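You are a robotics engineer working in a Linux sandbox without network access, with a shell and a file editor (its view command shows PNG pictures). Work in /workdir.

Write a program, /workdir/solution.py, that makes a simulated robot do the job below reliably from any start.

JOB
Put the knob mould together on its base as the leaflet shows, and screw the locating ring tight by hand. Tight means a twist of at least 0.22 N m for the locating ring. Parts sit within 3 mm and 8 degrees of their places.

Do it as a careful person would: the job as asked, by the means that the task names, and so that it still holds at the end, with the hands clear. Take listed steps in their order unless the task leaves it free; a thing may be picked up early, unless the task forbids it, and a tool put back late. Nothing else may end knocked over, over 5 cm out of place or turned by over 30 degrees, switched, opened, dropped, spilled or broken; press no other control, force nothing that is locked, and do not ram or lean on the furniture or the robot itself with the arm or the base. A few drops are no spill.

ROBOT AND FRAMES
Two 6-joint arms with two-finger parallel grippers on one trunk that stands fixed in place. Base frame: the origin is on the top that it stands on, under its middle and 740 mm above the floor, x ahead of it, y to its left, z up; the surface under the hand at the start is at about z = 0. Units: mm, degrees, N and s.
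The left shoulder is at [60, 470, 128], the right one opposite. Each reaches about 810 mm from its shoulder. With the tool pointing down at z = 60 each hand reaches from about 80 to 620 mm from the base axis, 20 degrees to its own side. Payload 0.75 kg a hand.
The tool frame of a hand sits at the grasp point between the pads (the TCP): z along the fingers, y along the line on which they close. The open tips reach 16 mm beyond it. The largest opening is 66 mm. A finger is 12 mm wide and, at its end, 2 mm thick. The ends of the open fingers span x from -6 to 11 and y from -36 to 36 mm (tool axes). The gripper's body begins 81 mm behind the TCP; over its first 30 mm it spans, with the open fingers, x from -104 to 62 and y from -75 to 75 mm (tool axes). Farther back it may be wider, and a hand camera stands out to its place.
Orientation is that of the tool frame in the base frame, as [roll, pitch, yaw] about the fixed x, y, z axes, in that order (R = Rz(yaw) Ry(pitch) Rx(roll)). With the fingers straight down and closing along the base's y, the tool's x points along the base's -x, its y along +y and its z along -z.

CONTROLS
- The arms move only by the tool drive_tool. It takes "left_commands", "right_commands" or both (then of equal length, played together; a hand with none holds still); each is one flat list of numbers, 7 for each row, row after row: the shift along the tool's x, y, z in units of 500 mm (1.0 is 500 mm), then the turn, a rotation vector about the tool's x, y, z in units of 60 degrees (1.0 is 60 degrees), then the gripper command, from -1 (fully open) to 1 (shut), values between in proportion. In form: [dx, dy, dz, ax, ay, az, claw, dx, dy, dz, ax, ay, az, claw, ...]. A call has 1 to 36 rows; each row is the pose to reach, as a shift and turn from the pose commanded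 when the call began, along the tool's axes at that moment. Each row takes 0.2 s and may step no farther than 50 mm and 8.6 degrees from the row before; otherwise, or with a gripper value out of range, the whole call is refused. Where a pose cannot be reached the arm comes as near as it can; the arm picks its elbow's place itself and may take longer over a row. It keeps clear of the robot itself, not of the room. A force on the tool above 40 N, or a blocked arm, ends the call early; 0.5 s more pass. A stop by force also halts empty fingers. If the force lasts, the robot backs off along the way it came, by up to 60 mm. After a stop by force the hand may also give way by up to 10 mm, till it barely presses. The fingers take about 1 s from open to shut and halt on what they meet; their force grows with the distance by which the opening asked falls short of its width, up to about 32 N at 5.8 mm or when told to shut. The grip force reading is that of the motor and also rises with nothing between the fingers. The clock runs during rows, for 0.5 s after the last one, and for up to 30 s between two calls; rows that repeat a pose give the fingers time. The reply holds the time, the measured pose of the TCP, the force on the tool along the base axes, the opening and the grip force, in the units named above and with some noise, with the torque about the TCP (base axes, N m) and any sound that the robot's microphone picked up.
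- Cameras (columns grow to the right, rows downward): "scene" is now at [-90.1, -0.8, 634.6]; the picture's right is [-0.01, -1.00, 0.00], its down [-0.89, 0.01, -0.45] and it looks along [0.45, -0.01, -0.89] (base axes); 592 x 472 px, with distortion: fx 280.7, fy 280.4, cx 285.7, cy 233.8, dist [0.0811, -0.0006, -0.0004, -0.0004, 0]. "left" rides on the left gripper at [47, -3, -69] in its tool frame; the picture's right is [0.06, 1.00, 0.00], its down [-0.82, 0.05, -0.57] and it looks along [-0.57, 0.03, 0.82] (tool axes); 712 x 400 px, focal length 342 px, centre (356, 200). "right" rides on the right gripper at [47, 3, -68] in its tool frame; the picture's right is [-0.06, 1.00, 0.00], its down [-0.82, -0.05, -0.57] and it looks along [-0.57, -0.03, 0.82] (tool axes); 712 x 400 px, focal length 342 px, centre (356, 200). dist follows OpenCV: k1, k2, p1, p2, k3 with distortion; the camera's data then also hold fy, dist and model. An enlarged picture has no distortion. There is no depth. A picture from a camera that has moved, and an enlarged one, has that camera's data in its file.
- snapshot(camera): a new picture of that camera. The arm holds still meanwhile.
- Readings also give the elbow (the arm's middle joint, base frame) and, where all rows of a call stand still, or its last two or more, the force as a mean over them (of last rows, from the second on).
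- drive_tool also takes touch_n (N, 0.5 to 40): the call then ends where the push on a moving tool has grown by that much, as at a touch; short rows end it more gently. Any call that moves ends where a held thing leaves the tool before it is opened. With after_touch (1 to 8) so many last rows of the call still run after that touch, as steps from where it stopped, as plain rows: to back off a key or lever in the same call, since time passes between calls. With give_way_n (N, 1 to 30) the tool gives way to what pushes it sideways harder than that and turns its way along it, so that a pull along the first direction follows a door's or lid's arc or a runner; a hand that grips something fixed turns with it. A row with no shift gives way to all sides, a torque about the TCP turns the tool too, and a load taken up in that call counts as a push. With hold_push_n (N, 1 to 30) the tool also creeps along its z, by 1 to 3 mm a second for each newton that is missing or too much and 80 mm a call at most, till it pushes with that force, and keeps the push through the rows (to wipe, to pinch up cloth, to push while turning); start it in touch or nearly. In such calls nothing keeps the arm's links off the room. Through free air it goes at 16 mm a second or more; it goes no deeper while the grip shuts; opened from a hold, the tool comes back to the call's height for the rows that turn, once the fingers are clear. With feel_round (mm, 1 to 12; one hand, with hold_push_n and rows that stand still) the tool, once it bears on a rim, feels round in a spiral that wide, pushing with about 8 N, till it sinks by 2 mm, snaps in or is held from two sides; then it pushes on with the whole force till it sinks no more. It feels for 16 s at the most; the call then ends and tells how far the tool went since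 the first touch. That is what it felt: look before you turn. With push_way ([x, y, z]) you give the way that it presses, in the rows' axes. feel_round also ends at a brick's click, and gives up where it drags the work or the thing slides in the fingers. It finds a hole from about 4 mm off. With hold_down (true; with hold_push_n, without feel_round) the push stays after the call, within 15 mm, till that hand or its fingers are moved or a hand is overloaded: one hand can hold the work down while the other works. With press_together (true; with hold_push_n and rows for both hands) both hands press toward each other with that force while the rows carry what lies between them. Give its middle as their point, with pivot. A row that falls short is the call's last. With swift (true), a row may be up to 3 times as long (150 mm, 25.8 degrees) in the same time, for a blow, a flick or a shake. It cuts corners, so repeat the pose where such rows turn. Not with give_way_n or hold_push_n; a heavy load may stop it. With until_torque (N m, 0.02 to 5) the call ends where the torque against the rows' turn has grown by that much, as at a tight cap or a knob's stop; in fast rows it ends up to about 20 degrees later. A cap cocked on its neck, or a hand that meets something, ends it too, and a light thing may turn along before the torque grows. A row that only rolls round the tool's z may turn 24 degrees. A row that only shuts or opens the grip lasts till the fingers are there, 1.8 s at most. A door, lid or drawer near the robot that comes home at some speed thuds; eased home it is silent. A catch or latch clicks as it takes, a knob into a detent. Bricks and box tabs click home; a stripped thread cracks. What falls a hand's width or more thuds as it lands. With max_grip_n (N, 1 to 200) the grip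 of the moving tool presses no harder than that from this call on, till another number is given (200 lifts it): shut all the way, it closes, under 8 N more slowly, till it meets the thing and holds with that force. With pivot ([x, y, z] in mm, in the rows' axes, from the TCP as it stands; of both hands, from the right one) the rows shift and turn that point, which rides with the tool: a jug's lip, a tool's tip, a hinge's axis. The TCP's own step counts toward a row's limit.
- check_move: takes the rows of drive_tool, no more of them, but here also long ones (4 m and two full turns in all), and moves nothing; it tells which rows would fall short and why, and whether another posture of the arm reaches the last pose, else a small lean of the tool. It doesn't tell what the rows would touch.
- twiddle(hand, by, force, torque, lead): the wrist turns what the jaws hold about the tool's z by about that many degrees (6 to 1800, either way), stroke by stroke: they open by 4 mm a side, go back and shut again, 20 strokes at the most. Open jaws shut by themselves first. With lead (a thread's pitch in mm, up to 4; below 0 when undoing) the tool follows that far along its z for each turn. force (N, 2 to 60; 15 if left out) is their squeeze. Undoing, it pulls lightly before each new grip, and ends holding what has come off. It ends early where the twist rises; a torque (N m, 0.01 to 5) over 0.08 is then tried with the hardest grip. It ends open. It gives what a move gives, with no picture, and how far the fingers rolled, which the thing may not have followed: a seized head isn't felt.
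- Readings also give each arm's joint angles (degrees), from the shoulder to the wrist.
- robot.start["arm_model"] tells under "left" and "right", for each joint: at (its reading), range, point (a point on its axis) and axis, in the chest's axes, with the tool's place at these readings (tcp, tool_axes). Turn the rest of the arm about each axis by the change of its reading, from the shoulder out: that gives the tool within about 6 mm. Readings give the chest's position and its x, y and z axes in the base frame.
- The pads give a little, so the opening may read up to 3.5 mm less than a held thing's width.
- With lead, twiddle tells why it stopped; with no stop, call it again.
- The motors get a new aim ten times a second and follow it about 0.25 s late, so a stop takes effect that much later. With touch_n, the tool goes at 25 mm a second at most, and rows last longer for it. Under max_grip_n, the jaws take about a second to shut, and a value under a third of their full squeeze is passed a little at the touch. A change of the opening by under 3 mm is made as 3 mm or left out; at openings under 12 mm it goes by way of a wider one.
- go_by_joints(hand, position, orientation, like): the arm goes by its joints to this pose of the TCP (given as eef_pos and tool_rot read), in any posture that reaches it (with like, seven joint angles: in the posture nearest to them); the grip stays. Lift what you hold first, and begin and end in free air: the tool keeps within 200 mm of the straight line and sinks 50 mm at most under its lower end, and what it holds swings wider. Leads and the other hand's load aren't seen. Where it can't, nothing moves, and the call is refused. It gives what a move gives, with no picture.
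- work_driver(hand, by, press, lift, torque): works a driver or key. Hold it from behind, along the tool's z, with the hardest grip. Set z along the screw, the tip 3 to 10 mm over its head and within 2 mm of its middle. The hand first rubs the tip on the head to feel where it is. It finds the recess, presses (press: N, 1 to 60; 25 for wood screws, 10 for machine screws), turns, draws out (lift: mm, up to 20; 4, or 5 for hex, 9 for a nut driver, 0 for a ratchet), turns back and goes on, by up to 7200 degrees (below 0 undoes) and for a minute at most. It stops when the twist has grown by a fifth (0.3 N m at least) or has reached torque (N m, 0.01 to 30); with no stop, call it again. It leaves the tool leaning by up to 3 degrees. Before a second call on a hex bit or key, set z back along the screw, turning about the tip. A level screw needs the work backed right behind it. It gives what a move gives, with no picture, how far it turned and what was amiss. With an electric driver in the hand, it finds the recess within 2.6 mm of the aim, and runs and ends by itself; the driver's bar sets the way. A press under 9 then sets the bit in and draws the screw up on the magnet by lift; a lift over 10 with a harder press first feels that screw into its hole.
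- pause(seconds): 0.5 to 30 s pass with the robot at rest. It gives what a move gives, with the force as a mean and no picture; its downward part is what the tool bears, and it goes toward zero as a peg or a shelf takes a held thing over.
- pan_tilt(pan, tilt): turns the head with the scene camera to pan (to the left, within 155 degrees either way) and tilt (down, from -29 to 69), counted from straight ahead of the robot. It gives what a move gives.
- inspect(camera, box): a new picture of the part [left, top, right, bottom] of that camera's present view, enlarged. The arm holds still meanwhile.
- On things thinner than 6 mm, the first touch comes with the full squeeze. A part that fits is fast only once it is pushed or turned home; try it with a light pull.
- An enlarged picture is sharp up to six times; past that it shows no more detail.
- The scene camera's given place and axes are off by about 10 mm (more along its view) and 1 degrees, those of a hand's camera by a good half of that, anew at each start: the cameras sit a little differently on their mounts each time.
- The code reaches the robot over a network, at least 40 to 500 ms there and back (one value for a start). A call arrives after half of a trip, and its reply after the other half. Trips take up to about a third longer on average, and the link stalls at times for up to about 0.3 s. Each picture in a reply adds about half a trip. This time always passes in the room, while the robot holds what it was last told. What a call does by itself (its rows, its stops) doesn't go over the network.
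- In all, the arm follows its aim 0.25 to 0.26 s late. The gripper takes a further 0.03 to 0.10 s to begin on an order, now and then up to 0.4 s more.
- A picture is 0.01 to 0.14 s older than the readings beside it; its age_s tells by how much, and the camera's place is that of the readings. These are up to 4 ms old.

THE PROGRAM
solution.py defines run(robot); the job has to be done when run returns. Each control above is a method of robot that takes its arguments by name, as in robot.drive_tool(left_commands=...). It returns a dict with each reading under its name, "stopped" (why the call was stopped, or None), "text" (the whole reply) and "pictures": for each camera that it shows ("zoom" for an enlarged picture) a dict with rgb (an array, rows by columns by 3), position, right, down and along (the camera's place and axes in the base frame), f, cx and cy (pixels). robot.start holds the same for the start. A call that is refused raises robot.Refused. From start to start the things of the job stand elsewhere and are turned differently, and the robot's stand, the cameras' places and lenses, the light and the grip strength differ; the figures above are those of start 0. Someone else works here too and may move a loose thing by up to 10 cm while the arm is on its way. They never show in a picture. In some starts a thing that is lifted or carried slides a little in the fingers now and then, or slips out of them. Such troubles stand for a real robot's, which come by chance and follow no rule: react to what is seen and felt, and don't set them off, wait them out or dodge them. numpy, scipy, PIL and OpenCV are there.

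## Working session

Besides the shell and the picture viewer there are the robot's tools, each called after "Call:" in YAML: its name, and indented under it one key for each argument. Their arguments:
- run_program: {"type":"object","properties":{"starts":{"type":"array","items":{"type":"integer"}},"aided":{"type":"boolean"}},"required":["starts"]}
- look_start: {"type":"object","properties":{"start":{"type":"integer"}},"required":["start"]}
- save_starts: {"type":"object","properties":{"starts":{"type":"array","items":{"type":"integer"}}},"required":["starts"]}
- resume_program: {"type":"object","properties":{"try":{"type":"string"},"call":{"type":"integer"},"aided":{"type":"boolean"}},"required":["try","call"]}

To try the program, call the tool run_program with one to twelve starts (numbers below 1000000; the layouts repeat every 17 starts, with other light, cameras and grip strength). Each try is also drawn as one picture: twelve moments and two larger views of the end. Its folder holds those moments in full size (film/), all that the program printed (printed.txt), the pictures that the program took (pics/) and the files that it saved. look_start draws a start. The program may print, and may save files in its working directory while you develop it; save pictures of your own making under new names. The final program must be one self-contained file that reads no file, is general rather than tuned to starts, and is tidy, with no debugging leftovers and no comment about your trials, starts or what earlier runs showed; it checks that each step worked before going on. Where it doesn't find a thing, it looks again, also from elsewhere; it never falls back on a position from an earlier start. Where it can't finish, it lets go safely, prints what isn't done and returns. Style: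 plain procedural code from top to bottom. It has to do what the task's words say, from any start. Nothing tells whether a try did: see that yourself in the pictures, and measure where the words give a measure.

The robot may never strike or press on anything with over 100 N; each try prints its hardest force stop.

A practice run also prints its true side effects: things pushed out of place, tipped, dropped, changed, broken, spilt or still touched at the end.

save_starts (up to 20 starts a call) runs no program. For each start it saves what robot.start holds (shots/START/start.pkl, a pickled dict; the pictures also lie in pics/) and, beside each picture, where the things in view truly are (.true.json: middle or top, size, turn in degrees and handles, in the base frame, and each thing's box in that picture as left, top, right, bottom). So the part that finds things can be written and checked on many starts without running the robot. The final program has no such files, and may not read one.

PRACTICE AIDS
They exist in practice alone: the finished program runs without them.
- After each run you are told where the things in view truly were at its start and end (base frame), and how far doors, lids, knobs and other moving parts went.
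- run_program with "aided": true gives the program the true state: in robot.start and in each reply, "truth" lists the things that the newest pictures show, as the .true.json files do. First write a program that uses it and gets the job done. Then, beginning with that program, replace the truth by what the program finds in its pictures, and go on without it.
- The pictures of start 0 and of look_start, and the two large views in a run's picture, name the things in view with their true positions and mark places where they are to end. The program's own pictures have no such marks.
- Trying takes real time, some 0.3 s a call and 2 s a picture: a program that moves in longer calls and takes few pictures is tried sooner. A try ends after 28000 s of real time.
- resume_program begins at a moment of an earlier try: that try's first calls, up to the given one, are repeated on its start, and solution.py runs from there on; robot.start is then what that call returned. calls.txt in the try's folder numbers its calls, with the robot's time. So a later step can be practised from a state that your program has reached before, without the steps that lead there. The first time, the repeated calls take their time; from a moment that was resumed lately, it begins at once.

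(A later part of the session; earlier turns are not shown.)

```bash
cd /workdir; cat src/e_move.py src/f_see.py src/g_plan.py
```

```text
# ---------------------------------------------------------------- moving the arms
# A joint stops short of its aim by a lag that depends on the way it last went. The aims lead by that lag.

def lags(arm, q):
    """Aim minus reading, for joints that go down (row 0) and up (row 1)."""
    _, shoulder, elbow, roll, _, _ = weight_load(arm, q)
    plate = arm['held'] is not None and arm['held']['kind'] not in ROUND
    return arm['lead'] + DEG * np.array(
        [[-0.15, -0.6 - 2.3 * shoulder - 0.5 * plate, -2.3 * elbow - 0.2 * plate, -0.15 - 8 * roll, -0.2, -0.2],
         [0.15, 0.3 - 0.7 * shoulder - 0.25 * plate, -0.2 * plate, 0.15 - 8 * roll, 0.2, 0.2]])


def as_rows(arm, aims):
    """The argument that drives the tool through these joint aims; a turn may grow past half a circle."""
    back, rows, last = invert(forward(arm, arm['aim'])), [], np.zeros(3)
    for q in aims:
        step = to_vector(back @ forward(arm, q))
        last = min(step[3:], step[3:] * (1 - 2 * math.pi / max(norm(step[3:]), 1e-6)), key=lambda twist: norm(twist - last))
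        rows += [float(value) for value in (*step[:3] / 500, *last / (60 * DEG), arm['claw'])]
    return {arm['name'] + '_commands': rows}


def in_steps(arm, start, end, stride=45.0):
    """Joint values from start to end, so near each other that each can be a row."""
    tools = [forward(arm, start + (end - start) * t) for t in np.linspace(0, 1, 9)]
    steps = np.array([to_vector(invert(a) @ b) for a, b in zip(tools, tools[1:])])
    size = max(np.linalg.norm(steps[:, :3], axis=1).max() / stride, np.linalg.norm(steps[:, 3:], axis=1).max() / (7.5 * DEG))
    count = int(8 * size) + 1
    return [start + (end - start) * (k + 1) / count for k in range(count)]


def allowed(world, arm, waypoints):
    """Whether the robot would follow this way of true joint values."""
    aims = [arm['aim']] + [q - joint_error(arm, q) for q in waypoints]
    path = [a + (b - a) * t for a, b in zip(aims, aims[1:]) for t in np.linspace(0, 1, 36 // len(waypoints) + 1)[1:]]
    try:
        text = world['robot'].check_move(**as_rows(arm, path))['text']
    except world['robot'].Refused as refusal:
        text = str(refusal)
    if 'every row' not in text: print('NOT ALLOWED', (waypoints[-1] / DEG).round(), text)  #dev
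    return 'every row' in text


def release(arm, state):
    arm['held'].update(pose=held_pose(arm), state=state)
    arm['held'], arm['lead'] = None, arm['own lead']


def check_grip(arm):
    thing = arm['held']
    if thing and not -4.5 < arm['width'] - PARTS[thing['kind']]['hold'][0] < 1.5:
        release(arm, 'lost')
        thing['pose'][2, 3] = 0
        raise Trouble(f"the {thing['kind']} is not between the fingers")


def send(world, arm, aims, **options):
    """Drive through these joint aims."""
    aims = [q for start, end in zip([arm['aim']] + aims, aims) for q in in_steps(arm, start, end, 48.0)]
    for first in range(0, len(aims), 36):
        some = aims[first:first + 36]
        rows = as_rows(arm, some)
        if abs(some[-1] - arm['aim']).max() > 2 * DEG and 'every row' not in world['robot'].check_move(**rows)['text']:
            print(world['robot'].check_move(**rows)['text'][:200])  #dev
            raise Trouble(f"the {arm['name']} arm cannot go that way")
        reply = world['robot'].drive_tool(**rows, **options)
        before = arm['read']  #dev
        take_readings(world, reply)
        LOG.append((arm['name'], arm['held'] and arm['held']['kind'], arm['aim'], np.array(some), before, arm['read'], reply[arm['name'] + '_ft_force'], reply[arm['name'] + '_ft_torque']))  #dev
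        arm['aim'] = arm['read'] + lags(arm, arm['read']).mean(0) if reply['stopped'] else some[-1]
        odd(reply)  #dev
        check_grip(arm)
        if reply['stopped']:
            raise Trouble(f"the {arm['name']} arm was stopped ({reply['stopped']})")


def steer(world, arm, path, nudge=False, learn=True):
    """Follow a path of true joint values. A nudge of the wrist makes the robot take up even a tiny change."""
    aims, last, began = [], arm['read'], arm['read']
    way, aim = np.zeros(6, int), arm['aim']
    for q in path:
        read = q - joint_error(arm, q)
        moves = abs(read - last) > 0.02 * DEG
        turned = moves & (way != np.sign(read - last))
        way = np.where(moves, np.sign(read - last), way).astype(int)
        if turned.any() and len(path) > 1:
            aims.append(np.where(turned, last + lags(arm, last)[(way > 0) * 1, range(6)], aim))
        aim = np.where(moves, read + lags(arm, read)[(way > 0) * 1, range(6)], aim)
        aims.append(aim)
        last = np.where(moves, read, last)
    if nudge:
        aim = np.where(way == 0, last + lags(arm, last).mean(0), aim)
        aims[-1], way[5] = aim, way[5] or 1
        aim[5] = last[5] + lags(arm, last)[int(way[5] > 0), 5]
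        aims.insert(-1, aim - (0, 0, 0, 0, 0, way[5] * 2 * DEG))
    send(world, arm, aims + [aim] * 2)
    if learn:
        moved = way * (arm['read'] - began) > 0.1 * DEG
        miss = aim - arm['read'] - lags(arm, arm['read'])[(way > 0) * 1, range(6)]
        for joint in np.flatnonzero(way):
            if moved[joint] or nudge:
                arm['lead'][int(way[joint] > 0), joint] += np.clip(miss[joint], -DEG, DEG) * (0.7 if nudge else 0.4)


def go_home(world, arm):
    """The robot's own move to the home pose, which also makes its commanded pose known again."""
    arm['aim'] = arm['home'] - joint_error(arm, arm['home'])
    tool = forward(arm, arm['aim'])
    angles = Rotation.from_matrix(tool[:3, :3]).as_euler('xyz', degrees=True)
    take_readings(world, world['robot'].go_by_joints(hand=arm['name'], position=tool[:3, 3].tolist(),
                                                     orientation=angles.tolist()))


def glide(world, arm, waypoints):
    """Go by the joints through free air."""
    aims, last = [arm['aim']], arm['read']
    for q in waypoints:
        read = q - joint_error(arm, q)
        start, end = aims[-1], read + lags(arm, read)[(read > last) * 1, range(6)]
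        count = int(1.6 * len(in_steps(arm, start, end, 25.0 if arm['held'] else 42.0))) + 2
        aims += [start + (end - start) * (1 - math.cos(angle)) / 2 for angle in np.linspace(0, math.pi, count + 1)[1:]]
        last = read
    arm['sway'] = np.eye(4)
    send(world, arm, aims[1:] + aims[-1:] * 2)


def straight(arm, tool, stride):
    """Joint values along the straight line to a tool pose."""
    start = true_tool(arm)
    step = to_vector(invert(start) @ tool)
    count = int(max(norm(step[:3]) / stride, norm(step[3:]) / (4 * DEG))) + 1
    return [inverse(arm, start @ from_vector(step * (k + 1) / count)) for k in range(count)]


def slide(world, arm, tool, stride=12.0, learn=True):
    steer(world, arm, straight(arm, tool, stride), learn=learn)


def settle(world, arm, tool, tip=np.zeros(3), tolerance=0.4, rounds=7):
    """Bring a point of the tool to its place. What is left of a miss to the side is made up by the wrist,
    whose joints give the finest steps. Returns that miss."""
    goal = carry(tool, tip)
    for attempt in range(rounds + 1):
        now = true_tool(arm)
        miss, twist = goal - carry(now, tip), to_vector(tool @ invert(now))[3:]
        rough = abs(miss[2]) > 1.2 or norm(miss[:2]) > 2.5 or norm(twist[:2]) > 1.2 * DEG
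        if VERBOSE: print('   settle', miss.round(2), (twist / DEG).round(2))  #dev
        if attempt == rounds or not rough and norm(miss[:2]) < tolerance and abs(twist[2]) < tolerance * 0.8 * DEG:
            return norm(miss[:2])
        q = inverse(arm, tool)
        if not rough:
            nudged = [forward(arm, arm['q'] + 1e-4 * unit) for unit in np.eye(6)[3:]]
            slopes = [np.r_[(carry(t, tip) - carry(now, tip))[:2], to_vector(t @ invert(now))[5]] for t in nudged]
            q = arm['q'] + np.r_[0, 0, 0, np.linalg.solve(np.transpose(slopes), np.r_[miss[:2], twist[2]]) * 1e-4]
        steer(world, arm, [q], nudge=True)


def set_jaws(world, arm, width):
    arm['claw'] = float(np.clip(1 - width / 33.5, -1, 1))
    send(world, arm, [arm['aim']] * 3)


def roll_wrist(world, arm, angle, **options):
    send(world, arm, [arm['aim'] + (0, 0, 0, 0, 0, angle)] * 2, **options)


def relax(world, arm):
    """Stop pushing, and stay."""
    send(world, arm, [arm['read'] + lags(arm, arm['read']).mean(0)] * 2)


# How far the aim of each joint must lead for each N mm that it is to exert.
SOFTNESS = np.array([0.3, 0.22, 0.16, 0.8, 0.25, 3.0]) * DEG / 1000


def pressing(arm, q, point, force):
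    """The joints to steer to, so that a point of the tool that rests at q pushes with this force."""
    here = carry(forward(arm, q), point)
    levers = np.array([carry(forward(arm, q + 1e-4 * unit), point) - here for unit in np.eye(6)]) / 1e-4
    return q + SOFTNESS * (levers @ force)


# ---------------------------------------------------------------- taking pictures and calibrating the arms

def as_view(world, arm, picture):
    other = other_arm(world, arm)
    view = {'arm': arm, 'rgb': picture['rgb'], 'f': picture['f'], 'read': arm['read'], 'width': arm['width'],
            'centre': np.array([picture['cx'], picture['cy']]) - 0.5,
            'blockers': arm_solids(other, other['q'], other['width']) + world['tall']}
    return place_view(view)


def place_view(view):
    """Work out where the camera stood, and which parts of its picture the robot left clear."""
    arm = view['arm']
    view['camera'] = forward(arm, view['read'] + joint_error(arm, view['read'])) @ arm['mount']
    rows, columns = np.mgrid[2:view['rgb'].shape[0] + 2:4, 2:view['rgb'].shape[1] + 2:4]
    ways = rays(view, np.c_[columns.ravel(), rows.ravel()])
    covered = hidden(placed(invert(arm['mount']), finger_solids(round(view['width']), 1.0)), np.zeros(3), ways * 200)
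    view['clear'] = cv2.erode((~covered).reshape(rows.shape).astype(np.uint8), np.ones((3, 3))) > 0
    return view


def snap(world, arm, centre=None, span=None):
    """A picture of the hand's camera; with a centre and a span (mm), enlarged to show about that much."""
    if span is None:
        return as_view(world, arm, world['robot'].snapshot(camera=arm['name'])['pictures'][arm['name']])
    whole = arm['lens']
    near = carry(invert(true_tool(arm) @ arm['mount']), centre)
    half = whole['size'] / 2 * np.clip(span * whole['f'] / max(near[2], 30) / whole['size'][1], 1 / 6, 0.9)
    middle = np.clip(project(whole, near), half, whole['size'] - half)
    reply = world['robot'].inspect(camera=arm['name'], box=[int(edge) for edge in (*middle - half, *middle + half)])
    return as_view(world, arm, reply['pictures']['zoom'])


def fit_mount(arm, views):
    """Find the camera's true place on the hand from the fingers, which stay dark in all pictures.
    Returns whether they were made out."""
    rgb = np.minimum(np.sort([view['rgb'] for view in views], 0)[-2], 110)
    view = {'rgb': rgb, 'f': views[0]['f'], 'centre': views[0]['centre'], 'clear': views[0]['clear'] | True,
            'blockers': []}
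    models = [finger_model(views[0]['width'])]
    for scale, reaches in ((1, (12, 8, 4, 2)), (0.4, (4, 2)), (0.2, (4, 2, 1.5))):
        def layout(x):
            return [arm['mount'] @ from_vector(x * scale * np.array([6, 6, 7, 0.04, 0.04, 0.04]))], [np.eye(4)]
        fit = refine([view], models, layout, search([view], models, layout, np.zeros(6), range(6), tries=6000),
                     reaches=reaches)
        arm['mount'] = layout(fit['x'])[0][0]
    return fit['support'][0] > 0.7


def swayed(camera, about, x, reach, angle):
    """A camera's pose, shifted and turned about a point by x times reach (mm) and angle."""
    return shift(*about) @ from_vector(x * np.repeat([reach, angle], 3)) @ shift(*-np.array(about)) @ camera


def fit_camera(view, models, places, reach, angle):
    """Correct a view's camera on things whose places are known."""
    def layout(x):
        return [swayed(view['camera'], places[0][:3, 3], x, reach, angle)], places
    x = search([view], models, layout, np.zeros(6), range(6), tries=4000 if reach > 3 else 1000)
    fit = refine([view], models, layout, x, (8, 4, 2.5, 1.5) if reach > 3 else (3, 2, 1.5))
    fit['camera'] = layout(fit['x'])[0][0]
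    fit['spread'] = np.sqrt(np.diag(fit['covariance'])) * np.repeat([reach, angle], 3)
    return fit


def calibrate(world):
    """Find the joints' errors and the base's place from all sights of the base so far."""
    arms = list(world['arms'].values())
    start = world['base']['pose']

    def misses(x):
        for k, arm in enumerate(arms):
            arm['offset'] = x[12 * k:12 * k + 6] * 2.5 * DEG
            arm['give'] = x[12 * k + 6:12 * k + 12] * DEG
        world['base']['pose'] = shift(*x[24:26] * 50) @ start @ turn(2, x[26] * 0.2)
        rows = [x]
        for sight in world['sights']:
            arm = sight['arm']
            camera = forward(arm, sight['read'] + joint_error(arm, sight['read'])) @ arm['mount']
            miss = to_vector(invert(world['base']['pose']) @ camera @ sight['base'])
            sight['miss'] = miss  #dev
            rows.append(miss / np.hypot(sight['spread'], np.repeat([0.6, 0.15 * DEG], 3)))
        return np.concatenate(rows)

    x = np.r_[np.concatenate([np.r_[arm['offset'] / 2.5, arm['give']] for arm in arms]) / DEG, 0, 0, 0]
    x = least_squares(misses, x, max_nfev=4).x
    misses(least_squares(misses, x, loss='soft_l1', f_scale=2, max_nfev=8).x)
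    for arm in arms:
        arm['q'] = arm['read'] + joint_error(arm, arm['read'])


def note_sight(world, view, fit, base):
    world['sights'].append({'arm': view['arm'], 'read': view['read'], 'base': invert(fit['camera']) @ base,
                            'spread': fit['spread']})


# ---------------------------------------------------------------- finding things on the table

CELL, CORNER, GRID = 2.0, np.array([-60.0, -680.0]), (390, 710)


def colours(view):
    """Per pixel: green over red, green over blue and brightness, in logarithms, less those of the table."""
    if 'colours' not in view:
        red, green, blue = np.log(cv2.GaussianBlur(view['rgb'].astype(np.float32), (0, 0), 0.8) + 8).transpose(2, 0, 1)
        tones = np.dstack([green - red, green - blue, (red + green + blue) / 3])
        table = tones[(tones[..., 0] > 0.2) & (tones[..., 1] > 0.05)]
        view['colours'] = np.float16(tones - (np.median(table[::7], 0) if len(table) > 2000 else (0.43, 0.25, 4.5)))
    return np.float32(view['colours'])


def from_above(view, image, height):
    """A view's image as it lies on a level plane, and which cells of that plane the view shows."""
    if 'table' not in view:
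        rows, columns = np.indices(view['clear'].shape) * 4 + 2
        pixels = np.c_[columns.ravel(), rows.ravel()]
        points, eye = on_level(view, pixels, 10.0), view['camera'][:3, 3]
        shown = (carry(invert(view['camera']), points)[:, 2] < 2.3 * eye[2]) & view['clear'].ravel()
        shown[shown] = ~hidden(view['blockers'], eye, points[shown])
        view['table'] = cv2.resize(np.uint8(shown.reshape(rows.shape)), image.shape[1::-1])
    lens = np.array([[view['f'], 0, view['centre'][0]], [0, view['f'], view['centre'][1]], [0, 0, 1]])
    cells = np.array([[0, CELL, CORNER[0]], [CELL, 0, CORNER[1]], [0, 0, height], [0, 0, 1]])
    flat, shown = (cv2.warpPerspective(np.float32(layer), lens @ invert(view['camera'])[:3] @ cells, GRID[::-1],
                                       flags=cv2.WARP_INVERSE_MAP | cv2.INTER_LINEAR) for layer in (image, view['table']))
    return flat, shown > 0.99


def table_map(views, height):
    """The table from above: how many views show each cell, in how many it is bare, and its colour if not."""
    shown, bare, colour = np.zeros(GRID), np.zeros(GRID), np.zeros(GRID + (3,))
    for view in views:
        tones, seen = from_above(view, colours(view), height)
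        plain = np.hypot(tones[..., 0], tones[..., 1]) < 0.27
        shown += seen
        bare += seen & plain
        colour += tones * (seen & ~plain)[..., None]
    return shown, bare, colour / np.maximum(shown - bare, 1)[..., None]


def patches(mask, colour):
    """The connected patches of a mask of the table, each with its middle, size, turn and colour."""
    mask = cv2.morphologyEx(mask.astype(np.uint8), cv2.MORPH_OPEN, np.ones((2, 2)))
    count, labels, stats, _ = cv2.connectedComponentsWithStats(mask)
    found = []
    for label in np.flatnonzero(stats[1:, 4] >= 12) + 1:
        cells = np.argwhere(labels == label)
        middle, size, angle = cv2.minAreaRect((cells * CELL + CORNER).astype(np.float32))
        found.append({'middle': np.array(middle), 'length': max(size) + CELL, 'width': min(size) + CELL,
                      'yaw': (angle + 90 * (size[1] > size[0])) * DEG, 'area': len(cells) * CELL ** 2,
                      'colour': np.median(colour[labels == label], 0), 'cells': cells * CELL + CORNER})
    return found


def matches(signal, pattern, yaws, count, apart):
    """The places on the table where a pattern of weighted rectangles (x0, x1, y0, y1) fits a signal best."""
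    reach = int(max(math.hypot(max(-x0, x1), max(-y0, y1)) for (x0, x1, y0, y1), _ in pattern) / CELL) + 1
    across, along = np.mgrid[-reach:reach + 1, -reach:reach + 1] * CELL
    best, best_yaw = np.full(GRID, -9.0), np.zeros(GRID)
    for yaw in yaws:
        x, y = across * math.cos(yaw) + along * math.sin(yaw), along * math.cos(yaw) - across * math.sin(yaw)
        areas = [((x >= x0) & (x < x1) & (y >= y0) & (y < y1), weight) for (x0, x1, y0, y1), weight in pattern]
        kernel = sum(area * weight / area.sum() for area, weight in areas)
        score = cv2.filter2D(np.float32(signal), -1, np.float32(kernel), borderType=cv2.BORDER_CONSTANT)
        best, best_yaw = np.maximum(best, score), np.where(score > best, yaw, best_yaw)
    found = []
    for _ in range(count):
        cell = np.unravel_index(best.argmax(), GRID)
        found.append((best[cell], shift(*np.array(cell) * CELL + CORNER) @ turn(2, best_yaw[cell])))
        cv2.circle(best, (int(cell[1]), int(cell[0])), int(apart / CELL), -9.0, -1)
    return found


def bare_round(view, camera, model, place):
    """The share of the table just round a model that a view shows to be bare."""
    corners = np.array(model['solids'])[:, 1, :, :2].reshape(-1, 2)
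    (x0, y0), (x1, y1) = corners.min(0) - 6, corners.max(0) + 6
    points = carry(place, np.vstack([segment(*line) for line in loop(x0, x1, y0, y1, 0)])[::3, :3])
    pixels = project(view, carry(invert(camera), points[~hidden(placed(place, model['solids']), camera[:3, 3], points)]))
    columns, rows = pixels[inside(view, pixels)].astype(int).T
    tones = colours(view)[rows, columns][view['clear'][rows // 4, columns // 4]]
    return (np.hypot(tones[:, 0], tones[:, 1]) < 0.27).sum() / max(len(tones), 0.25 * len(points))


def shows_base(view, fit, place):
    return fit['support'][0] > 0.55 and fit['borne'].sum() > 110 and bare_round(view, fit['camera'], BASE, place) > 0.8


def base_guesses(view):
    """Where a view has the base, going by its grey patches of about that size."""
    shown, bare, colour = table_map([view], 14.0)
    for patch in patches((shown > 0) & (bare == 0) & (abs(colour[..., 2]) < 0.8), colour):
        if 9000 < patch['area'] < 32000 and patch['length'] > 130 and 70 < patch['width'] < 140:
            missing = max(0.0, 100 - patch['length'] / 2) // 15 * 15
            for slip in {missing, -missing}:
                place = shift(*patch['middle']) @ turn(2, patch['yaw'] + math.pi / 2) @ shift(y=slip)
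                fit = fit_camera(view, [BASE], [place], 9, 3 * DEG)
                fit = fit_camera(dict(view, camera=fit['camera']), [BASE], [place], 4, 2 * DEG)
                if shows_base(view, fit, place):
                    yield {'view': view, 'fit': fit, 'place': place,
                           'pose': view['camera'] @ invert(fit['camera']) @ place}


def find_base(world, views):
    """Find the base in pictures of arms that are not calibrated yet. Returns whether it was found."""
    guesses = [guess for view in views for guess in base_guesses(view)]

    def near(one):
        return [other for other in guesses if norm(one['pose'][:3, 3] - other['pose'][:3, 3]) < 70]
    if not guesses:
        return False
    best = max(guesses, key=lambda one: sum(other['fit']['borne'].sum() for other in near(one)))
    yaw = (heading(best['pose'][:, 0]) + math.pi / 2) % math.pi - math.pi / 2
    world['base'] = {'pose': shift(*best['pose'][:2, 3]) @ turn(2, yaw)}
    for guess in near(best):
        flip = math.pi * (guess['pose'][:3, 0] @ world['base']['pose'][:3, 0] < 0)
        note_sight(world, guess['view'], guess['fit'], guess['place'] @ turn(2, flip))
    calibrate(world)
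    return True


def sight_base(world, view):
    """Add a view of the bare base to the calibration, if it shows it."""
    place = world['base']['pose']
    known = sum(sight['arm'] is view['arm'] for sight in world['sights'])
    fit = {'camera': place_view(view)['camera']}
    for reach in (20, 8, 4)[min(known, 2):]:
        fit = fit_camera(dict(view, camera=fit['camera']), [BASE], [place], reach, min(reach / 4, 3) * DEG)
    if shows_base(view, fit, place):
        world['sights'] = [sight for sight in world['sights'] if sight['read'] is not view['read']]
        note_sight(world, view, fit, place)
        calibrate(world)


# ---------------------------------------------------------------- free space

def robot_solids(arms):
    """The camera mast in the middle, and the foot of each arm."""
    for arm in arms.values():
        x, y, z = arm['shoulder']
        arm['foot'] = [post(x, y, 108, 0, 16), post(x, y, 76, 0, z + 35)]
    pole = hull([(x + a, b, z) for x, z in ((0, 110), (-90, 600)) for a in (-20, 20) for b in (-20, 20)])
    return [post(0, 0, 51, 0, 50), post(0, 0, 42, 50, 115), pole, box(-150, -30, -80, 80, 560, 720)]


def thing_solids(world, but=()):
    return [solid for thing in world['things'] if thing['state'] != 'held' and not any(thing is b for b in but)
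            for solid in placed(thing['pose'], thing['model']['solids'])]


def obstacles(world, but=None):
    return world['tall'] + thing_solids(world, [but]) + [foot for arm in world['arms'].values() for foot in arm['foot']]


def moving_solids(arm, q=None):
    """The arm and what it holds."""
    q = arm['q'] if q is None else q
    solids = arm_solids(arm, q, arm['width'])
    return solids + (placed(forward(arm, q) @ arm['grip'], arm['held']['model']['solids']) if arm['held'] else [])


def surroundings(world, arm, but=()):
    other = other_arm(world, arm)
    grown = np.array(moving_solids(other) + world['tall'])
    grown[:, 0, :, 3] -= 4
    return np.array(list(grown) + other['foot'] + world['unknown'] + thing_solids(world, but))


def room(arm, solids, around):
    """The gap between an arm's solids and the things round it, the table and its own foot."""
    solids = np.array(solids)
    hand = np.delete(solids, (6, 7), 0)
    low, high = solids[:, 1, :, :3].min((0, 1)) - 60, solids[:, 1, :, :3].max((0, 1)) + 60
    near = (around[:, 1, :, :3].max(1) > low).all(1) & (around[:, 1, :, :3].min(1) < high).all(1)
    return min(clearance(solids, around[near]) if near.any() else 60, clearance(hand, arm['foot'] + [solids[7]]) + 10,
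               hand[:, 1, :, 2].min() + 2)


def raised(arm, q, height, inward=0):
    """The joints with the hand at that height, drawn in or leant as far as its reach demands."""
    tool = forward(arm, q)
    out = np.r_[tool[:2, 3] - arm['shoulder'][:2], 0]
    out /= norm(out)
    for back, lean in ((0, 0), (0, 10), (30, 10), (60, 15), (-50, 0), (100, 20), (-100, 0), (150, 25)):
        place = np.r_[tool[:2, 3] - (back + inward) * out[:2], max(height, tool[2, 3])]
        lifted = inverse(arm, shift(*place) @ from_vector(np.r_[0, 0, 0, np.cross(out, UP) * lean * DEG]) @ pose(tool[:3, :3]))
        if joint_room(lifted) > 0:
            return lifted
    return q


def route(world, arm, goal):
    """Waypoints that keep the arm clear of everything on its way to these joint values, or None."""
    start, around = arm['q'], surroundings(world, arm)
    ends = [room(arm, moving_solids(arm, q), around) for q in (start, goal)]
    ways = [[goal]]
    for inward, height in itertools.product((0, 70, 140), (130, 180, 250, 340)):
        ups = [raised(arm, start, height, inward), raised(arm, goal, height, inward)]
        ways += [[ups[0], goal], [ups[1], goal], ups + [goal]]
    for inward, height in itertools.product((0, 70), (130, 250, 340)):
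        ways.append([raised(arm, start, height, inward), raised(arm, arm['home'], height), raised(arm, goal, height, inward), goal])
    for margin, way in itertools.product((35, 18, 8), ways):
        path = [q for a, b in zip([start] + way, way) for q in in_steps(arm, a, b, min(30, 1.5 * margin))]
        places = np.array([forward(arm, q)[:3, 3] for q in [start] + path])
        away = [np.linalg.norm(places - place, axis=1) * margin / 290 for place in places[[0, -1]]]
        need = np.minimum(margin, np.minimum(ends[0] + away[0], ends[1] + away[1]) - 2)
        if all(room(arm, moving_solids(arm, path[k]), around) >= need[k + 1]
               for k in sorted(range(len(path)), key=lambda k: k % 4)):
            return way
    return None


def travel(world, arm, goal):
    way = route(world, arm, goal)
    if way is None:
        raise Trouble(f"no free way for the {arm['name']} arm")
    glide(world, arm, way)


def viewpoint(arm, target, azimuth, pitch, distance, row):
    """Joints that put a point into that row of the camera's picture, in the middle column."""
    axes = tool_axes(azimuth, pitch) @ arm['mount']
    ray = axes[:3, :3] @ rays(arm['lens'], (arm['lens']['centre'][0], row))
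    return inverse(arm, pose(axes[:3, :3], target - ray / norm(ray) * distance) @ invert(arm['mount']))


def radial(arm, point):
    return heading(np.array(point[:2]) - arm['shoulder'][:2])


def go_look(world, arm, q):
    """Go to these joint values if there is room. Returns whether the arm went."""
    way = joint_room(q) > 0 and room(arm, moving_solids(arm, q), surroundings(world, arm)) > 25 and route(world, arm, q)
    if way and allowed(world, arm, way):
        glide(world, arm, way)
        return True
    return False


def park(world, arm):
    if norm(arm['q'] - arm['home']) > 8 * DEG:
        travel(world, arm, arm['home'])
        go_home(world, arm)


def park_both(world):
    for arm in world['arms'].values():
        park(world, arm)
```

```bash
cd /workdir; cat src/h_find.py src/i_grip.py
```

```text
# ---------------------------------------------------------------- the first look round

# Camera x, y (toward the arm's own side), azimuth and pitch.
SCAN = [(250, 300, 0, -15), (250, 200, 0, 3), (250, 200, 0, 20), (280, 140, 0, -10), (160, 150, 0, -15),
        (160, 260, -90, -10), (110, 250, -90, -15), (330, 300, -90, -10), (330, 280, 70, 0), (280, 480, 0, -15)]


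def wake(robot):
    start = robot.start
    arms = {name: new_arm(start, name) for name in ('left', 'right')}
    world = {'robot': robot, 'arms': arms, 'sights': [], 'things': [], 'tall': robot_solids(arms),
             'unknown': [box(150, 600, -650, 650, 0, 72)]}
    take_readings(world, start)
    for name, arm in sorted(arms.items(), key=lambda item: -item[1]['side'] * true_tool(item[1])[1, 3]):
        arm['home'] = inverse(arm, shift(230, 360 * arm['side'], 310) @ tool_axes(-30 * DEG * arm['side'], 0))
        go_home(world, arm)
    return world


def scan(world, arm):
    """Pictures of the arm's side of the table, taken from other places each time."""
    views, (ahead, aside, swing) = [], ((0, 0, 0), (35, 45, 20), (-25, 60, -25))[arm['scans'] % 3]
    arm['scans'] += 1
    for x, y, azimuth, pitch in SCAN:
        axes = tool_axes((azimuth + swing) * arm['side'] * DEG, pitch * DEG)
        q = inverse(arm, shift(x + ahead, (y + aside) * arm['side'], 380) @ axes @ shift(-47, 0, 69))
        if joint_room(q) > 0:
            glide(world, arm, [q])
            views.append(snap(world, arm))
    glide(world, arm, [arm['home']])
    return views


def tall_things(world, views):
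    """The leaflets, which slope back from a long straight foot, and the big things of the neighbours."""
    shown, bare, colour = table_map(views, 2.0)
    taken = (shown > 0) & (bare <= 0.25 * shown)
    signal = np.where(shown > 0, taken * 2.0 - 1, 0.3)
    pattern = [((0, 70, -210, 210), 0.5), ((-14, 0, -210, 210), -0.3), ((0, 40, 210, 240), -0.1), ((0, 40, -240, -210), -0.1)]
    solids = []
    for score, place in matches(signal, pattern, np.arange(-24, 25, 2) * DEG, 3, 380):
        if score > 0.55 and place[0, 3] > 300:
            solids += placed(place, [LEAFLET])
    cells = np.dstack([*(np.indices(GRID) * CELL + CORNER[:, None, None])])
    aside = (abs(cells[..., 1] - world['base']['pose'][1, 3]) > 570) & (cells[..., 0] > 185)
    for patch in patches(cv2.morphologyEx(np.uint8(taken & aside), cv2.MORPH_OPEN, np.ones((15, 15))), colour):
        (x0, y0), (x1, y1) = patch['cells'].min(0), patch['cells'].max(0)
        if patch['area'] > 3000 and clearance([post(*patch['middle'], 2, 0, 5)], solids + world['tall']) > 0:
            solids.append(box(x0, x1, y0, y1, 0, 270))
    return solids


def calibration_views(world, arm):
    """Look at the base in postures like those of the work, or from farther off if it is out of reach."""
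    target = carry(world['base']['pose'], (0, 0, 20))
    for swing, pitch, distance, row in ((0, 10, 300, 200), (55, 5, 260, 130), (0, 35, 270, 170), (-55, 20, 260, 130),
                                        (90, -5, 240, 90), (25, -10, 230, 200), (-25, 45, 300, 120), (-90, 0, 240, 90)):
        azimuth = radial(arm, target) + swing * DEG * arm['side']
        options = [viewpoint(arm, target, azimuth, pitch * DEG, distance, row)] + [
            viewpoint(arm, target, (azimuth + radial(arm, target)) / 2, (pitch / 2 + lean) * DEG, distance + 2 * lean, row + 60)
            for lean in (25, 40)]
        if any(go_look(world, arm, q) for q in options):
            view = snap(world, arm)
            sight_base(world, view)
            yield view
    park(world, arm)


def look_round(world):
    views = []
    for _ in range(3):
        for arm in world['arms'].values():
            views += scan(world, arm)
        sighted = [fit_mount(arm, [view for view in views if view['arm'] is arm]) for arm in world['arms'].values()]
        if all(sighted) and find_base(world, [place_view(view) for view in views]):
            break
    else:
        raise Trouble('the base is not to be seen')
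    world['base'].update(kind='base', model=BASE, state='fitted')
    world['things'].append(world['base'])
    for view in views:
        sight_base(world, view)
    leaflets = tall_things(world, [place_view(view) for view in views])
    world['tall'] += leaflets
    for view in views:
        view['blockers'] += leaflets
    for arm in world['arms'].values():
        views += calibration_views(world, arm)
    return [place_view(view) for view in views]


def likeness_map(views, part):
    """How much each cell of the table has the colour of a part."""
    total, shown = np.zeros(GRID), np.zeros(GRID)
    for view in views:
        like = np.exp(-(((colours(view) - np.float32(part['colour'])) / np.float32(part['spread'])) ** 2).sum(2))
        flat, seen = from_above(view, like, part['top'][2])
        total, shown = total + flat * seen, shown + seen
    return total / np.maximum(shown, 1)


def candidates(world, views, kind):
    """Where the views show something with the colour and the size of a part, the likeliest first."""
    part = PARTS[kind]
    x, y = np.array(part['top'][:2]) / 2
    pattern = [((-x, x, -y, y), 1.0), ((x + 4, x + 14, -y, y), -0.3), ((-x - 14, -x - 4, -y, y), -0.3),
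               ((-x, x, y + 4, y + 14), -0.3), ((-x, x, -y - 14, -y - 4), -0.3)]
    yaws = np.arange(0, 180, 4) * DEG if y > x else [0.0]
    return [(score, place) for score, place in matches(likeness_map(views, part), pattern, yaws, 8, x + y / 2 + 8)
            if score > 0.12 and abs(place[1, 3] - world['base']['pose'][1, 3]) < 600
            and clearance(placed(place, [box(-x / 2, x / 2, -y / 2, y / 2, 2, 10)]), obstacles(world)) > 0]


def fit_alone(view, thing, frame, spread):
    """Fit a thing to one view; spread is how far it may have shifted and turned in that frame."""
    def layout(x):
        return [view['camera']], [frame @ from_vector(x * spread) @ invert(frame) @ thing['pose']]
    x = search([view], [thing['model']], layout, np.zeros(6), range(6))
    fit = refine([view], [thing['model']], layout, x, (6, 4, 2.5, 1.5))
    fit['pose'] = layout(fit['x'])[1][0]
    return fit


def borne_out(fit, kind):
    """Whether a picture shows enough of the edges of a part. The coils of a spring break up its outline."""
    return fit['support'][0] > (0.5 if kind == 'spring' else 0.6) and fit['borne'][:, 0].sum() > 30


def share(fit):
    return fit['borne'].sum() / max(fit['sought'].sum(), 100)


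def aligned(view, fixed, thing):
    """A view with its camera corrected on things that are fixed, which that thing may partly hide."""
    rest = dict(view, camera=view['arm']['sway'] @ view['camera'],
                blockers=view['blockers'] + placed(thing['pose'], thing['model']['solids']))
    models, places = [other['model'] for other in fixed], [other['pose'] for other in fixed]
    fit = fit_camera(rest, models, places, 2.5, 0.6 * DEG)
    if share(fit) < 0.55:
        wider = fit_camera(rest, models, places, 7, 1.2 * DEG)
        fit = wider if share(wider) > share(fit) + 0.1 else fit
    return dict(view, camera=fit['camera'])


def fit_held(views, fixed, thing, frame, spread):
    """Measure how a held thing lies over fixed ones, from the holding hand's view and the watching hand's.
    Returns its pose, or None if the views do not bear it out."""
    models, places = [other['model'] for other in [thing] + fixed], [other['pose'] for other in fixed]
    sways = [views[0]['arm']['sway'], aligned(views[1], fixed, thing)['camera'] @ invert(views[1]['camera'])]

    def layout(x):
        moved = [swayed(sway, frame[:3, 3], x[6 * k + 6:6 * k + 12], 1.5, 0.4 * DEG) for k, sway in enumerate(sways)]
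        place = moved[0] @ frame @ from_vector(x[:6] * spread) @ invert(frame) @ thing['pose']
        return [sway @ view['camera'] for sway, view in zip(moved, views)], [place] + places

    x = np.r_[fit_alone(views[0], thing, frame, spread)['x'], np.zeros(12)]
    fit = refine(views, models, layout, search(views, models, layout, x, [0, 2, 4, 6, 7, 8, 9, 10, 11]), (6, 4, 2.5, 1.5))
    cameras, poses = layout(fit['x'])
    show(views, cameras, models, poses, thing['kind'], fit)  #dev
    if not borne_out(fit, thing['kind']) or fit['borne'][1].sum() < 0.5 * max(fit['sought'][1].sum(), 100):
        return None
    for view, camera in zip(views, cameras):
        view['arm']['sway'] = camera @ invert(view['camera'])
    return poses[0]


def lying(kind, point, yaw):
    """The pose of a round part on its side, with its middle over a point of what it lies on."""
    return shift(*point) @ turn(2, yaw) @ shift(z=PARTS[kind]['model']['radius']) @ turn(1, math.pi / 2) @ shift(z=-PARTS[kind]['model']['length'] / 2)


def middle(thing):
    return carry(thing['pose'], (0, 0, PARTS[thing['kind']]['top'][2] * 0.6))


def extent(thing):
    return max(PARTS[thing['kind']]['top']) + 10


def locate(world, view, thing, doubt):
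    """Refine the pose of a loose thing from one view. Returns whether the view shows it."""
    view = dict(view, blockers=view['blockers'] + thing_solids(world, [thing]))
    spread = np.array([doubt, doubt, 1.5, 0.5 * DEG, 0.5 * DEG, doubt / 80 * (thing['kind'] not in ROUND or not upright(thing['pose']))])
    fit = fit_alone(view, thing, shift(*middle(thing)), spread)
    show([view], [view['camera']], [thing['model']], [fit['pose']], thing['kind'], fit)  #dev
    if borne_out(fit, thing['kind']):
        thing['pose'] = fit['pose']
    return borne_out(fit, thing['kind'])


def look_at(world, point, span, distance=250, swings=(0, 35, -35, 70, -70)):
    """Enlarged views of a point, from one side after another."""
    for arm in sorted(world['arms'].values(), key=lambda arm: norm(point - arm['shoulder'])):
        for swing in swings:
            for pitch in (15, -5, 35, -22):
                q = viewpoint(arm, point, radial(arm, point) + swing * DEG, pitch * DEG, distance, 110)
                eye = (forward(arm, q) @ arm['mount'])[:3, 3]
                if joint_room(q) > 0 and not hidden(world['tall'] + arm['foot'], eye, point[None]).any():
                    park(world, other_arm(world, arm))
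                    if go_look(world, arm, q):
                        yield snap(world, arm, point, span)
                        break


def examine(world, thing, doubt=7.0, looks=2):
    """Look closely at where a loose thing is thought to be. Returns whether it is there."""
    views = look_at(world, middle(thing), extent(thing) + 5 * doubt, 200 + extent(thing) / 2)
    return any(locate(world, view, thing, doubt) for view in itertools.islice(views, looks))


def new_thing(kind, place):
    return {'kind': kind, 'model': PARTS[kind]['model'], 'pose': place, 'home': place, 'state': 'loose', 'tried': []}


def of_kind(world, kind, state=None):
    return [thing for thing in world['things'] if thing['kind'] == kind and state in (None, thing['state'])]


def find_parts(world, views, kind):
    for _, place in candidates(world, views, kind)[:4]:
        thing = new_thing(kind, place)
        if len(of_kind(world, kind)) < PARTS[kind]['count'] and examine(world, thing) \
                and all(norm(middle(thing) - middle(other)) > 12 for other in of_kind(world, kind)):
            world['things'].append(thing)


def find_rods(world, rack):
    """See which holes of the rack hold pins and which pillars."""
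    for hole in RACK_HOLES[:2] + RACK_HOLES[:1:-1]:
        place = rack['pose'] @ hole
        rods = [new_thing(kind, place) for kind in ('guide pillar', 'ejector pin') if len(of_kind(world, kind)) < PARTS[kind]['count']]
        if rods and all(norm((thing['pose'] - place)[:3, 3]) > 20 for thing in world['things'] if thing['kind'] in RODS):
            for view in itertools.islice(look_at(world, carry(place, (0, 0, 42)), 75, 200), 2):
                found = next((thing for doubt in (2, 6) for thing in rods if locate(world, view, thing, doubt)), None)
                if found:
                    world['things'].append(found)
                    break


def forget(world, things):
    world['things'] = [other for other in world['things'] if not any(other is thing for thing in things)]


def find_again(world, thing):
    """Look round the place where a part was last."""
    forget(world, [thing])
    for rack in of_kind(world, 'rack') * (thing['kind'] in RODS):
        find_rods(world, rack)
    if len(of_kind(world, thing['kind'])) < PARTS[thing['kind']]['count']:
        views = list(itertools.islice(look_at(world, middle(thing) * (1, 1, 0), None, 340), 3))
        dump(views, thing)  #dev
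        if 'colour' in PARTS[thing['kind']]:
            find_parts(world, views, thing['kind'])


def find_missing(world, kind):
    """Look over the whole table again."""
    views = []
    for arm in world['arms'].values():
        park_both(world)
        views += scan(world, arm)
    if kind in RODS:
        forget(world, of_kind(world, 'rack') + [rod for rods in RODS for rod in of_kind(world, rods, 'loose') if upright(rod['pose'])])
        find_parts(world, views, 'rack')
        for rack in of_kind(world, 'rack'):
            find_rods(world, rack)
    if 'colour' in PARTS[kind]:
        find_parts(world, views, kind)
    if not of_kind(world, kind, 'loose'):
        raise Trouble(f'no {kind} is to be seen')


def fitted(world):
    return [thing for thing in world['things'] if thing['state'] == 'fitted']


def find_mould(world):
    """See where the base stands now, with all that is fitted on it."""
    base, parts = world['base']['pose'], fitted(world)
    models = [part['model'] for part in parts]
    for view in itertools.islice(look_at(world, carry(base, (0, 0, 20)), None, 340), 4):
        shown, bare, _ = table_map([view], 14.0)
        pattern = [((-45, 45, -100, 100), 1.0), ((-57, 57, -112, 112), -0.7)]
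        found = matches((shown > 0) & (bare == 0), pattern, heading(base[:, 0]) + np.arange(-40, 41, 4) * DEG, 4, 40)
        fits = []
        for guess in [base] + [place for _, place in found if norm((place - base)[:2, 3]) < 130]:
            fit, places = {'camera': view['camera']}, [guess @ invert(base) @ part['pose'] for part in parts]
            for reach, angle in ((9, 3 * DEG), (4, 2 * DEG)):
                fit = fit_camera(dict(view, camera=fit['camera']), models, places, reach, angle)
            fits.append((share(fit), view['camera'] @ invert(fit['camera']) @ guess))
        support, seen = max(fits, key=lambda fit: fit[0])
        print('  MOULD', (to_vector(invert(base) @ seen) / np.repeat([1, DEG], 3)).round(1), [round(fit[0], 2) for fit in fits])  #dev
        if support > 0.52:
            if abs(carry(seen, (0, 100, 0)) - carry(base, (0, 100, 0))).max() + norm((seen - base)[:2, 3]) > 6:
                for part in parts:
                    part['pose'] = shift(*seen[:2, 3]) @ turn(2, heading(seen[:, 0])) @ invert(base) @ part['pose']
            return


def survey(world):
    views = look_round(world)
    for kind in PARTS:
        if 'colour' in PARTS[kind]:
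            find_parts(world, views, kind)
    for rack in of_kind(world, 'rack'):
        find_rods(world, rack)
    world['unknown'] = []


# ---------------------------------------------------------------- choosing a grip

def grip_pose(kind, pitch, spin):
    """The tool in a part's frame: the part's axis runs between the pads, the fingertips stay at their height."""
    cross = 2.5 + 4 * math.sin(pitch)
    height = PARTS[kind]['hold'][1] + max((10 - cross) * math.sin(pitch), (-4 - cross) * math.sin(pitch))
    return turn(2, spin) @ shift(z=height) @ tool_axes(0, pitch) @ shift(-cross, 0, -16)


def lying_grip(kind, place, pitch):
    """The same for a part that lies on its side; the fingertips reach a little past its axis."""
    tool = place @ grip_pose(kind, pitch, math.pi * (pitch < 0))
    tips = place[2, 3] - min(5.5, PARTS[kind]['model']['radius'] - 0.6)
    return invert(place) @ shift(z=tips - carry(tool, [(-0.4, 0, 16), (9.4, 0, 16)])[:, 2].min()) @ tool


def spins(kind):
    return np.arange(0, 360, 15) * DEG if kind in ROUND else np.array([90, -90]) * DEG


def turnings(kind, place):
    """The poses in which an upright part looks just the same."""
    return [place @ turn(2, spin - spins(kind)[0]) for spin in spins(kind)]


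def opening(kind):
    return min(66, PARTS[kind]['hold'][0] + 20)


def drawn_back(tool, gap):
    way = UP - tool[:3, 2]
    return shift(*way / norm(way) * gap) @ tool


def strain(q):
    """How awkward a posture is."""
    if joint_room(q) < 2 * DEG:
        return math.inf
    q = q / DEG
    return (q[3] / 60) ** 2 + (q[5] / 200) ** 2 + (max(0, 55 - q[2]) / 20) ** 2 + max(0, 1 - joint_room(q * DEG) / 0.2) ** 2


def leeway(arm, tool, width, around):
    """The room round a hand that comes to this pose or leaves it. The fingers need less of it."""
    gaps = []
    for stop in (tool, drawn_back(tool, 20), drawn_back(tool, 45), shift(z=45) @ tool):
        q = inverse(arm, stop)
        solids = arm_solids(arm, q, width)
        gaps += [room(arm, solids[2:4] + solids[2:], around), clearance(solids[:2], around) + 8, joint_room(q) * 1000]
    return min(gaps)


def easiest(world, arm, thing, tools):
    """The cost and the number of the best of these tool poses on a part."""
    around, best = surroundings(world, arm, [thing]), (math.inf, 0)
    for cost, k in sorted((strain(inverse(arm, tool)), k) for k, tool in enumerate(tools)):
        if cost < best[0]:
            gap = leeway(arm, tools[k], opening(thing['kind']), around)
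            best = min(best, (cost + np.interp(gap, (2, 9, 22), (6, 0.5, 0)) if gap > 2 else math.inf, k))
    return best


def grip_choices(kind, start, end):
    """Sets of grips that serve alike, each with its cost and the part's pose that it refers to."""
    if upright(start):
        for pitch in (20, 10, 0, 30, 40, 50, -10, -20, -30):
            yield ((pitch - 18) / 25) ** 2, start, [grip_pose(kind, pitch * DEG, spin) for spin in spins(kind)]
    else:
        flipped = start @ shift(z=PARTS[kind]['model']['length']) @ turn(0, math.pi)
        for place, pitch in itertools.product([start, flipped][:1 + (kind in REVERSIBLE)],
                                              (48, 54, 60, -50, -56) if upright(end) else (90, 75, 105)):
            yield 0.5 * (pitch < 0), place, [lying_grip(kind, place, pitch * DEG)]


def carry_plans(world, thing, start, ends, choices=None):
    """Ways to take a part from a pose to any one of some others."""
    plans, choices = [], choices or grip_choices(thing['kind'], start, ends[0])
    for arm, (cost, place, grips) in itertools.product(world['arms'].values(), choices):
        first, k = easiest(world, arm, thing, [place @ grip for grip in grips])
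        last, j = easiest(world, arm, thing, [end @ grips[k] for end in ends]) if first < math.inf else (0, 0)
        if first + last < math.inf:
            again = sum(name == arm['name'] and norm(way - (place @ grips[k])[:3, 2]) < 0.15 for name, way in thing['tried'])
            plans.append({'cost': cost + first + 1.5 * last + again, 'arm': arm, 'thing': thing, 'start': place,
                          'grip': grips[k], 'end': ends[j]})
    return plans


def within_reach(world, arm, tool, margin):
    """Whether the robot lets the arm come to a pose, even if that turns out to be so much nearer to its foot."""
    inward = radial(arm, tool[:3, 3]) + math.pi
    tool = shift(margin * math.cos(inward), margin * math.sin(inward)) @ tool
    stops = [inverse(arm, stop) for stop in (drawn_back(tool, 45), tool)]
    return allowed(world, arm, [raised(arm, stops[0], 200)] + stops)


def best_plan(world, plans, tries=12, margin=12):
    """The cheapest plan for which the robot lets the arm go to both ends, or None."""
    for plan in sorted(plans, key=lambda plan: plan['cost'])[:tries]:
        if all(within_reach(world, plan['arm'], plan[stop] @ plan['grip'], margin) for stop in ('start', 'end')):
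            return plan
    return None


def seat_plans(world, thing, start, seat):
    """A spring that was picked up lying is let go on its pin, where the leaning hand still has room."""
    early = 30 * (thing['kind'] == 'spring' and not upright(start))
    return carry_plans(world, thing, start, turnings(thing['kind'], seat @ shift(z=early)))


def free_spots(world, thing, count):
    """Bare places on the table, some way apart, near the part and the base."""
    base, here, around = world['base']['pose'], middle(thing), obstacles(world, thing)
    spots = []
    for spot in sorted((shift(x, y) for x in range(110, 440, 20) for y in range(-400, 401, 20)),
                       key=lambda spot: norm(spot[:3, 3] - here) + 1.5 * norm(spot[:3, 3] - base[:3, 3])):
        if len(spots) < count and all(norm(spot - other) > 70 for other in spots) \
                and clearance([post(*spot[:2, 3], extent(thing) / 2 + 30, 0, 30)], around) > 0:
            spots.append(spot)
    return spots


def relay_plans(world, thing, seat):
    """Ways to put a part down where it can be taken better; their cost includes the way on from there."""
    kind, plans = thing['kind'], []
    if upright(thing['pose']):
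        stops = [turnings(kind, spot) for spot in free_spots(world, thing, 12)]
    else:
        stops = [[lying(kind, spot[:3, 3], yaw * DEG)] for spot in free_spots(world, thing, 5) for yaw in range(0, 360, 30)]
    for ends in stops:
        onward = min((plan['cost'] for plan in seat_plans(world, thing, ends[0], seat)), default=math.inf)
        if onward < 8:
            plans += [dict(plan, cost=plan['cost'] + onward + 0.5) for plan in carry_plans(world, thing, thing['pose'], ends)]
    return plans


def drag_plan(world, thing, seat):
    """A way to take a plate near one end and draw it over the table to where there is room for the hand."""
    kind, start, around = thing['kind'], thing['pose'], obstacles(world, thing)
    choices = [(abs(pitch - 10) / 60 + abs(along) + abs(lean) / 20, start,
                [shift(0, along * PARTS[kind]['top'][1], abs(lean) / 3) @ turn(1, lean * DEG) @ grip_pose(kind, pitch * DEG, spin)])
               for along in (0.25, -0.25, 0.37, -0.37) for lean in (0, 7, -7) for pitch in range(-35, 50, 15) for spin in spins(kind)]
    for distance, angle in itertools.product((50, 80, 110, 150), np.arange(0, 360, 30) * DEG):
        way = [shift(gone * math.cos(angle), gone * math.sin(angle)) @ start for gone in range(0, distance + 1, 10)]
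        gaps = [clearance(placed(place, thing['model']['solids']), around) for place in way]
        if min(gaps[1:]) > min(gaps[0] - 1, 8) and way[-1][0, 3] > 60 \
                and best_plan(world, [plan for plan in seat_plans(world, thing, way[-3], seat) if plan['cost'] < 3], 2):
            plans = carry_plans(world, thing, start, way[-1:], choices)
            return best_plan(world, plans, len(plans)) or best_plan(world, plans, len(plans), 1)
    return None
```

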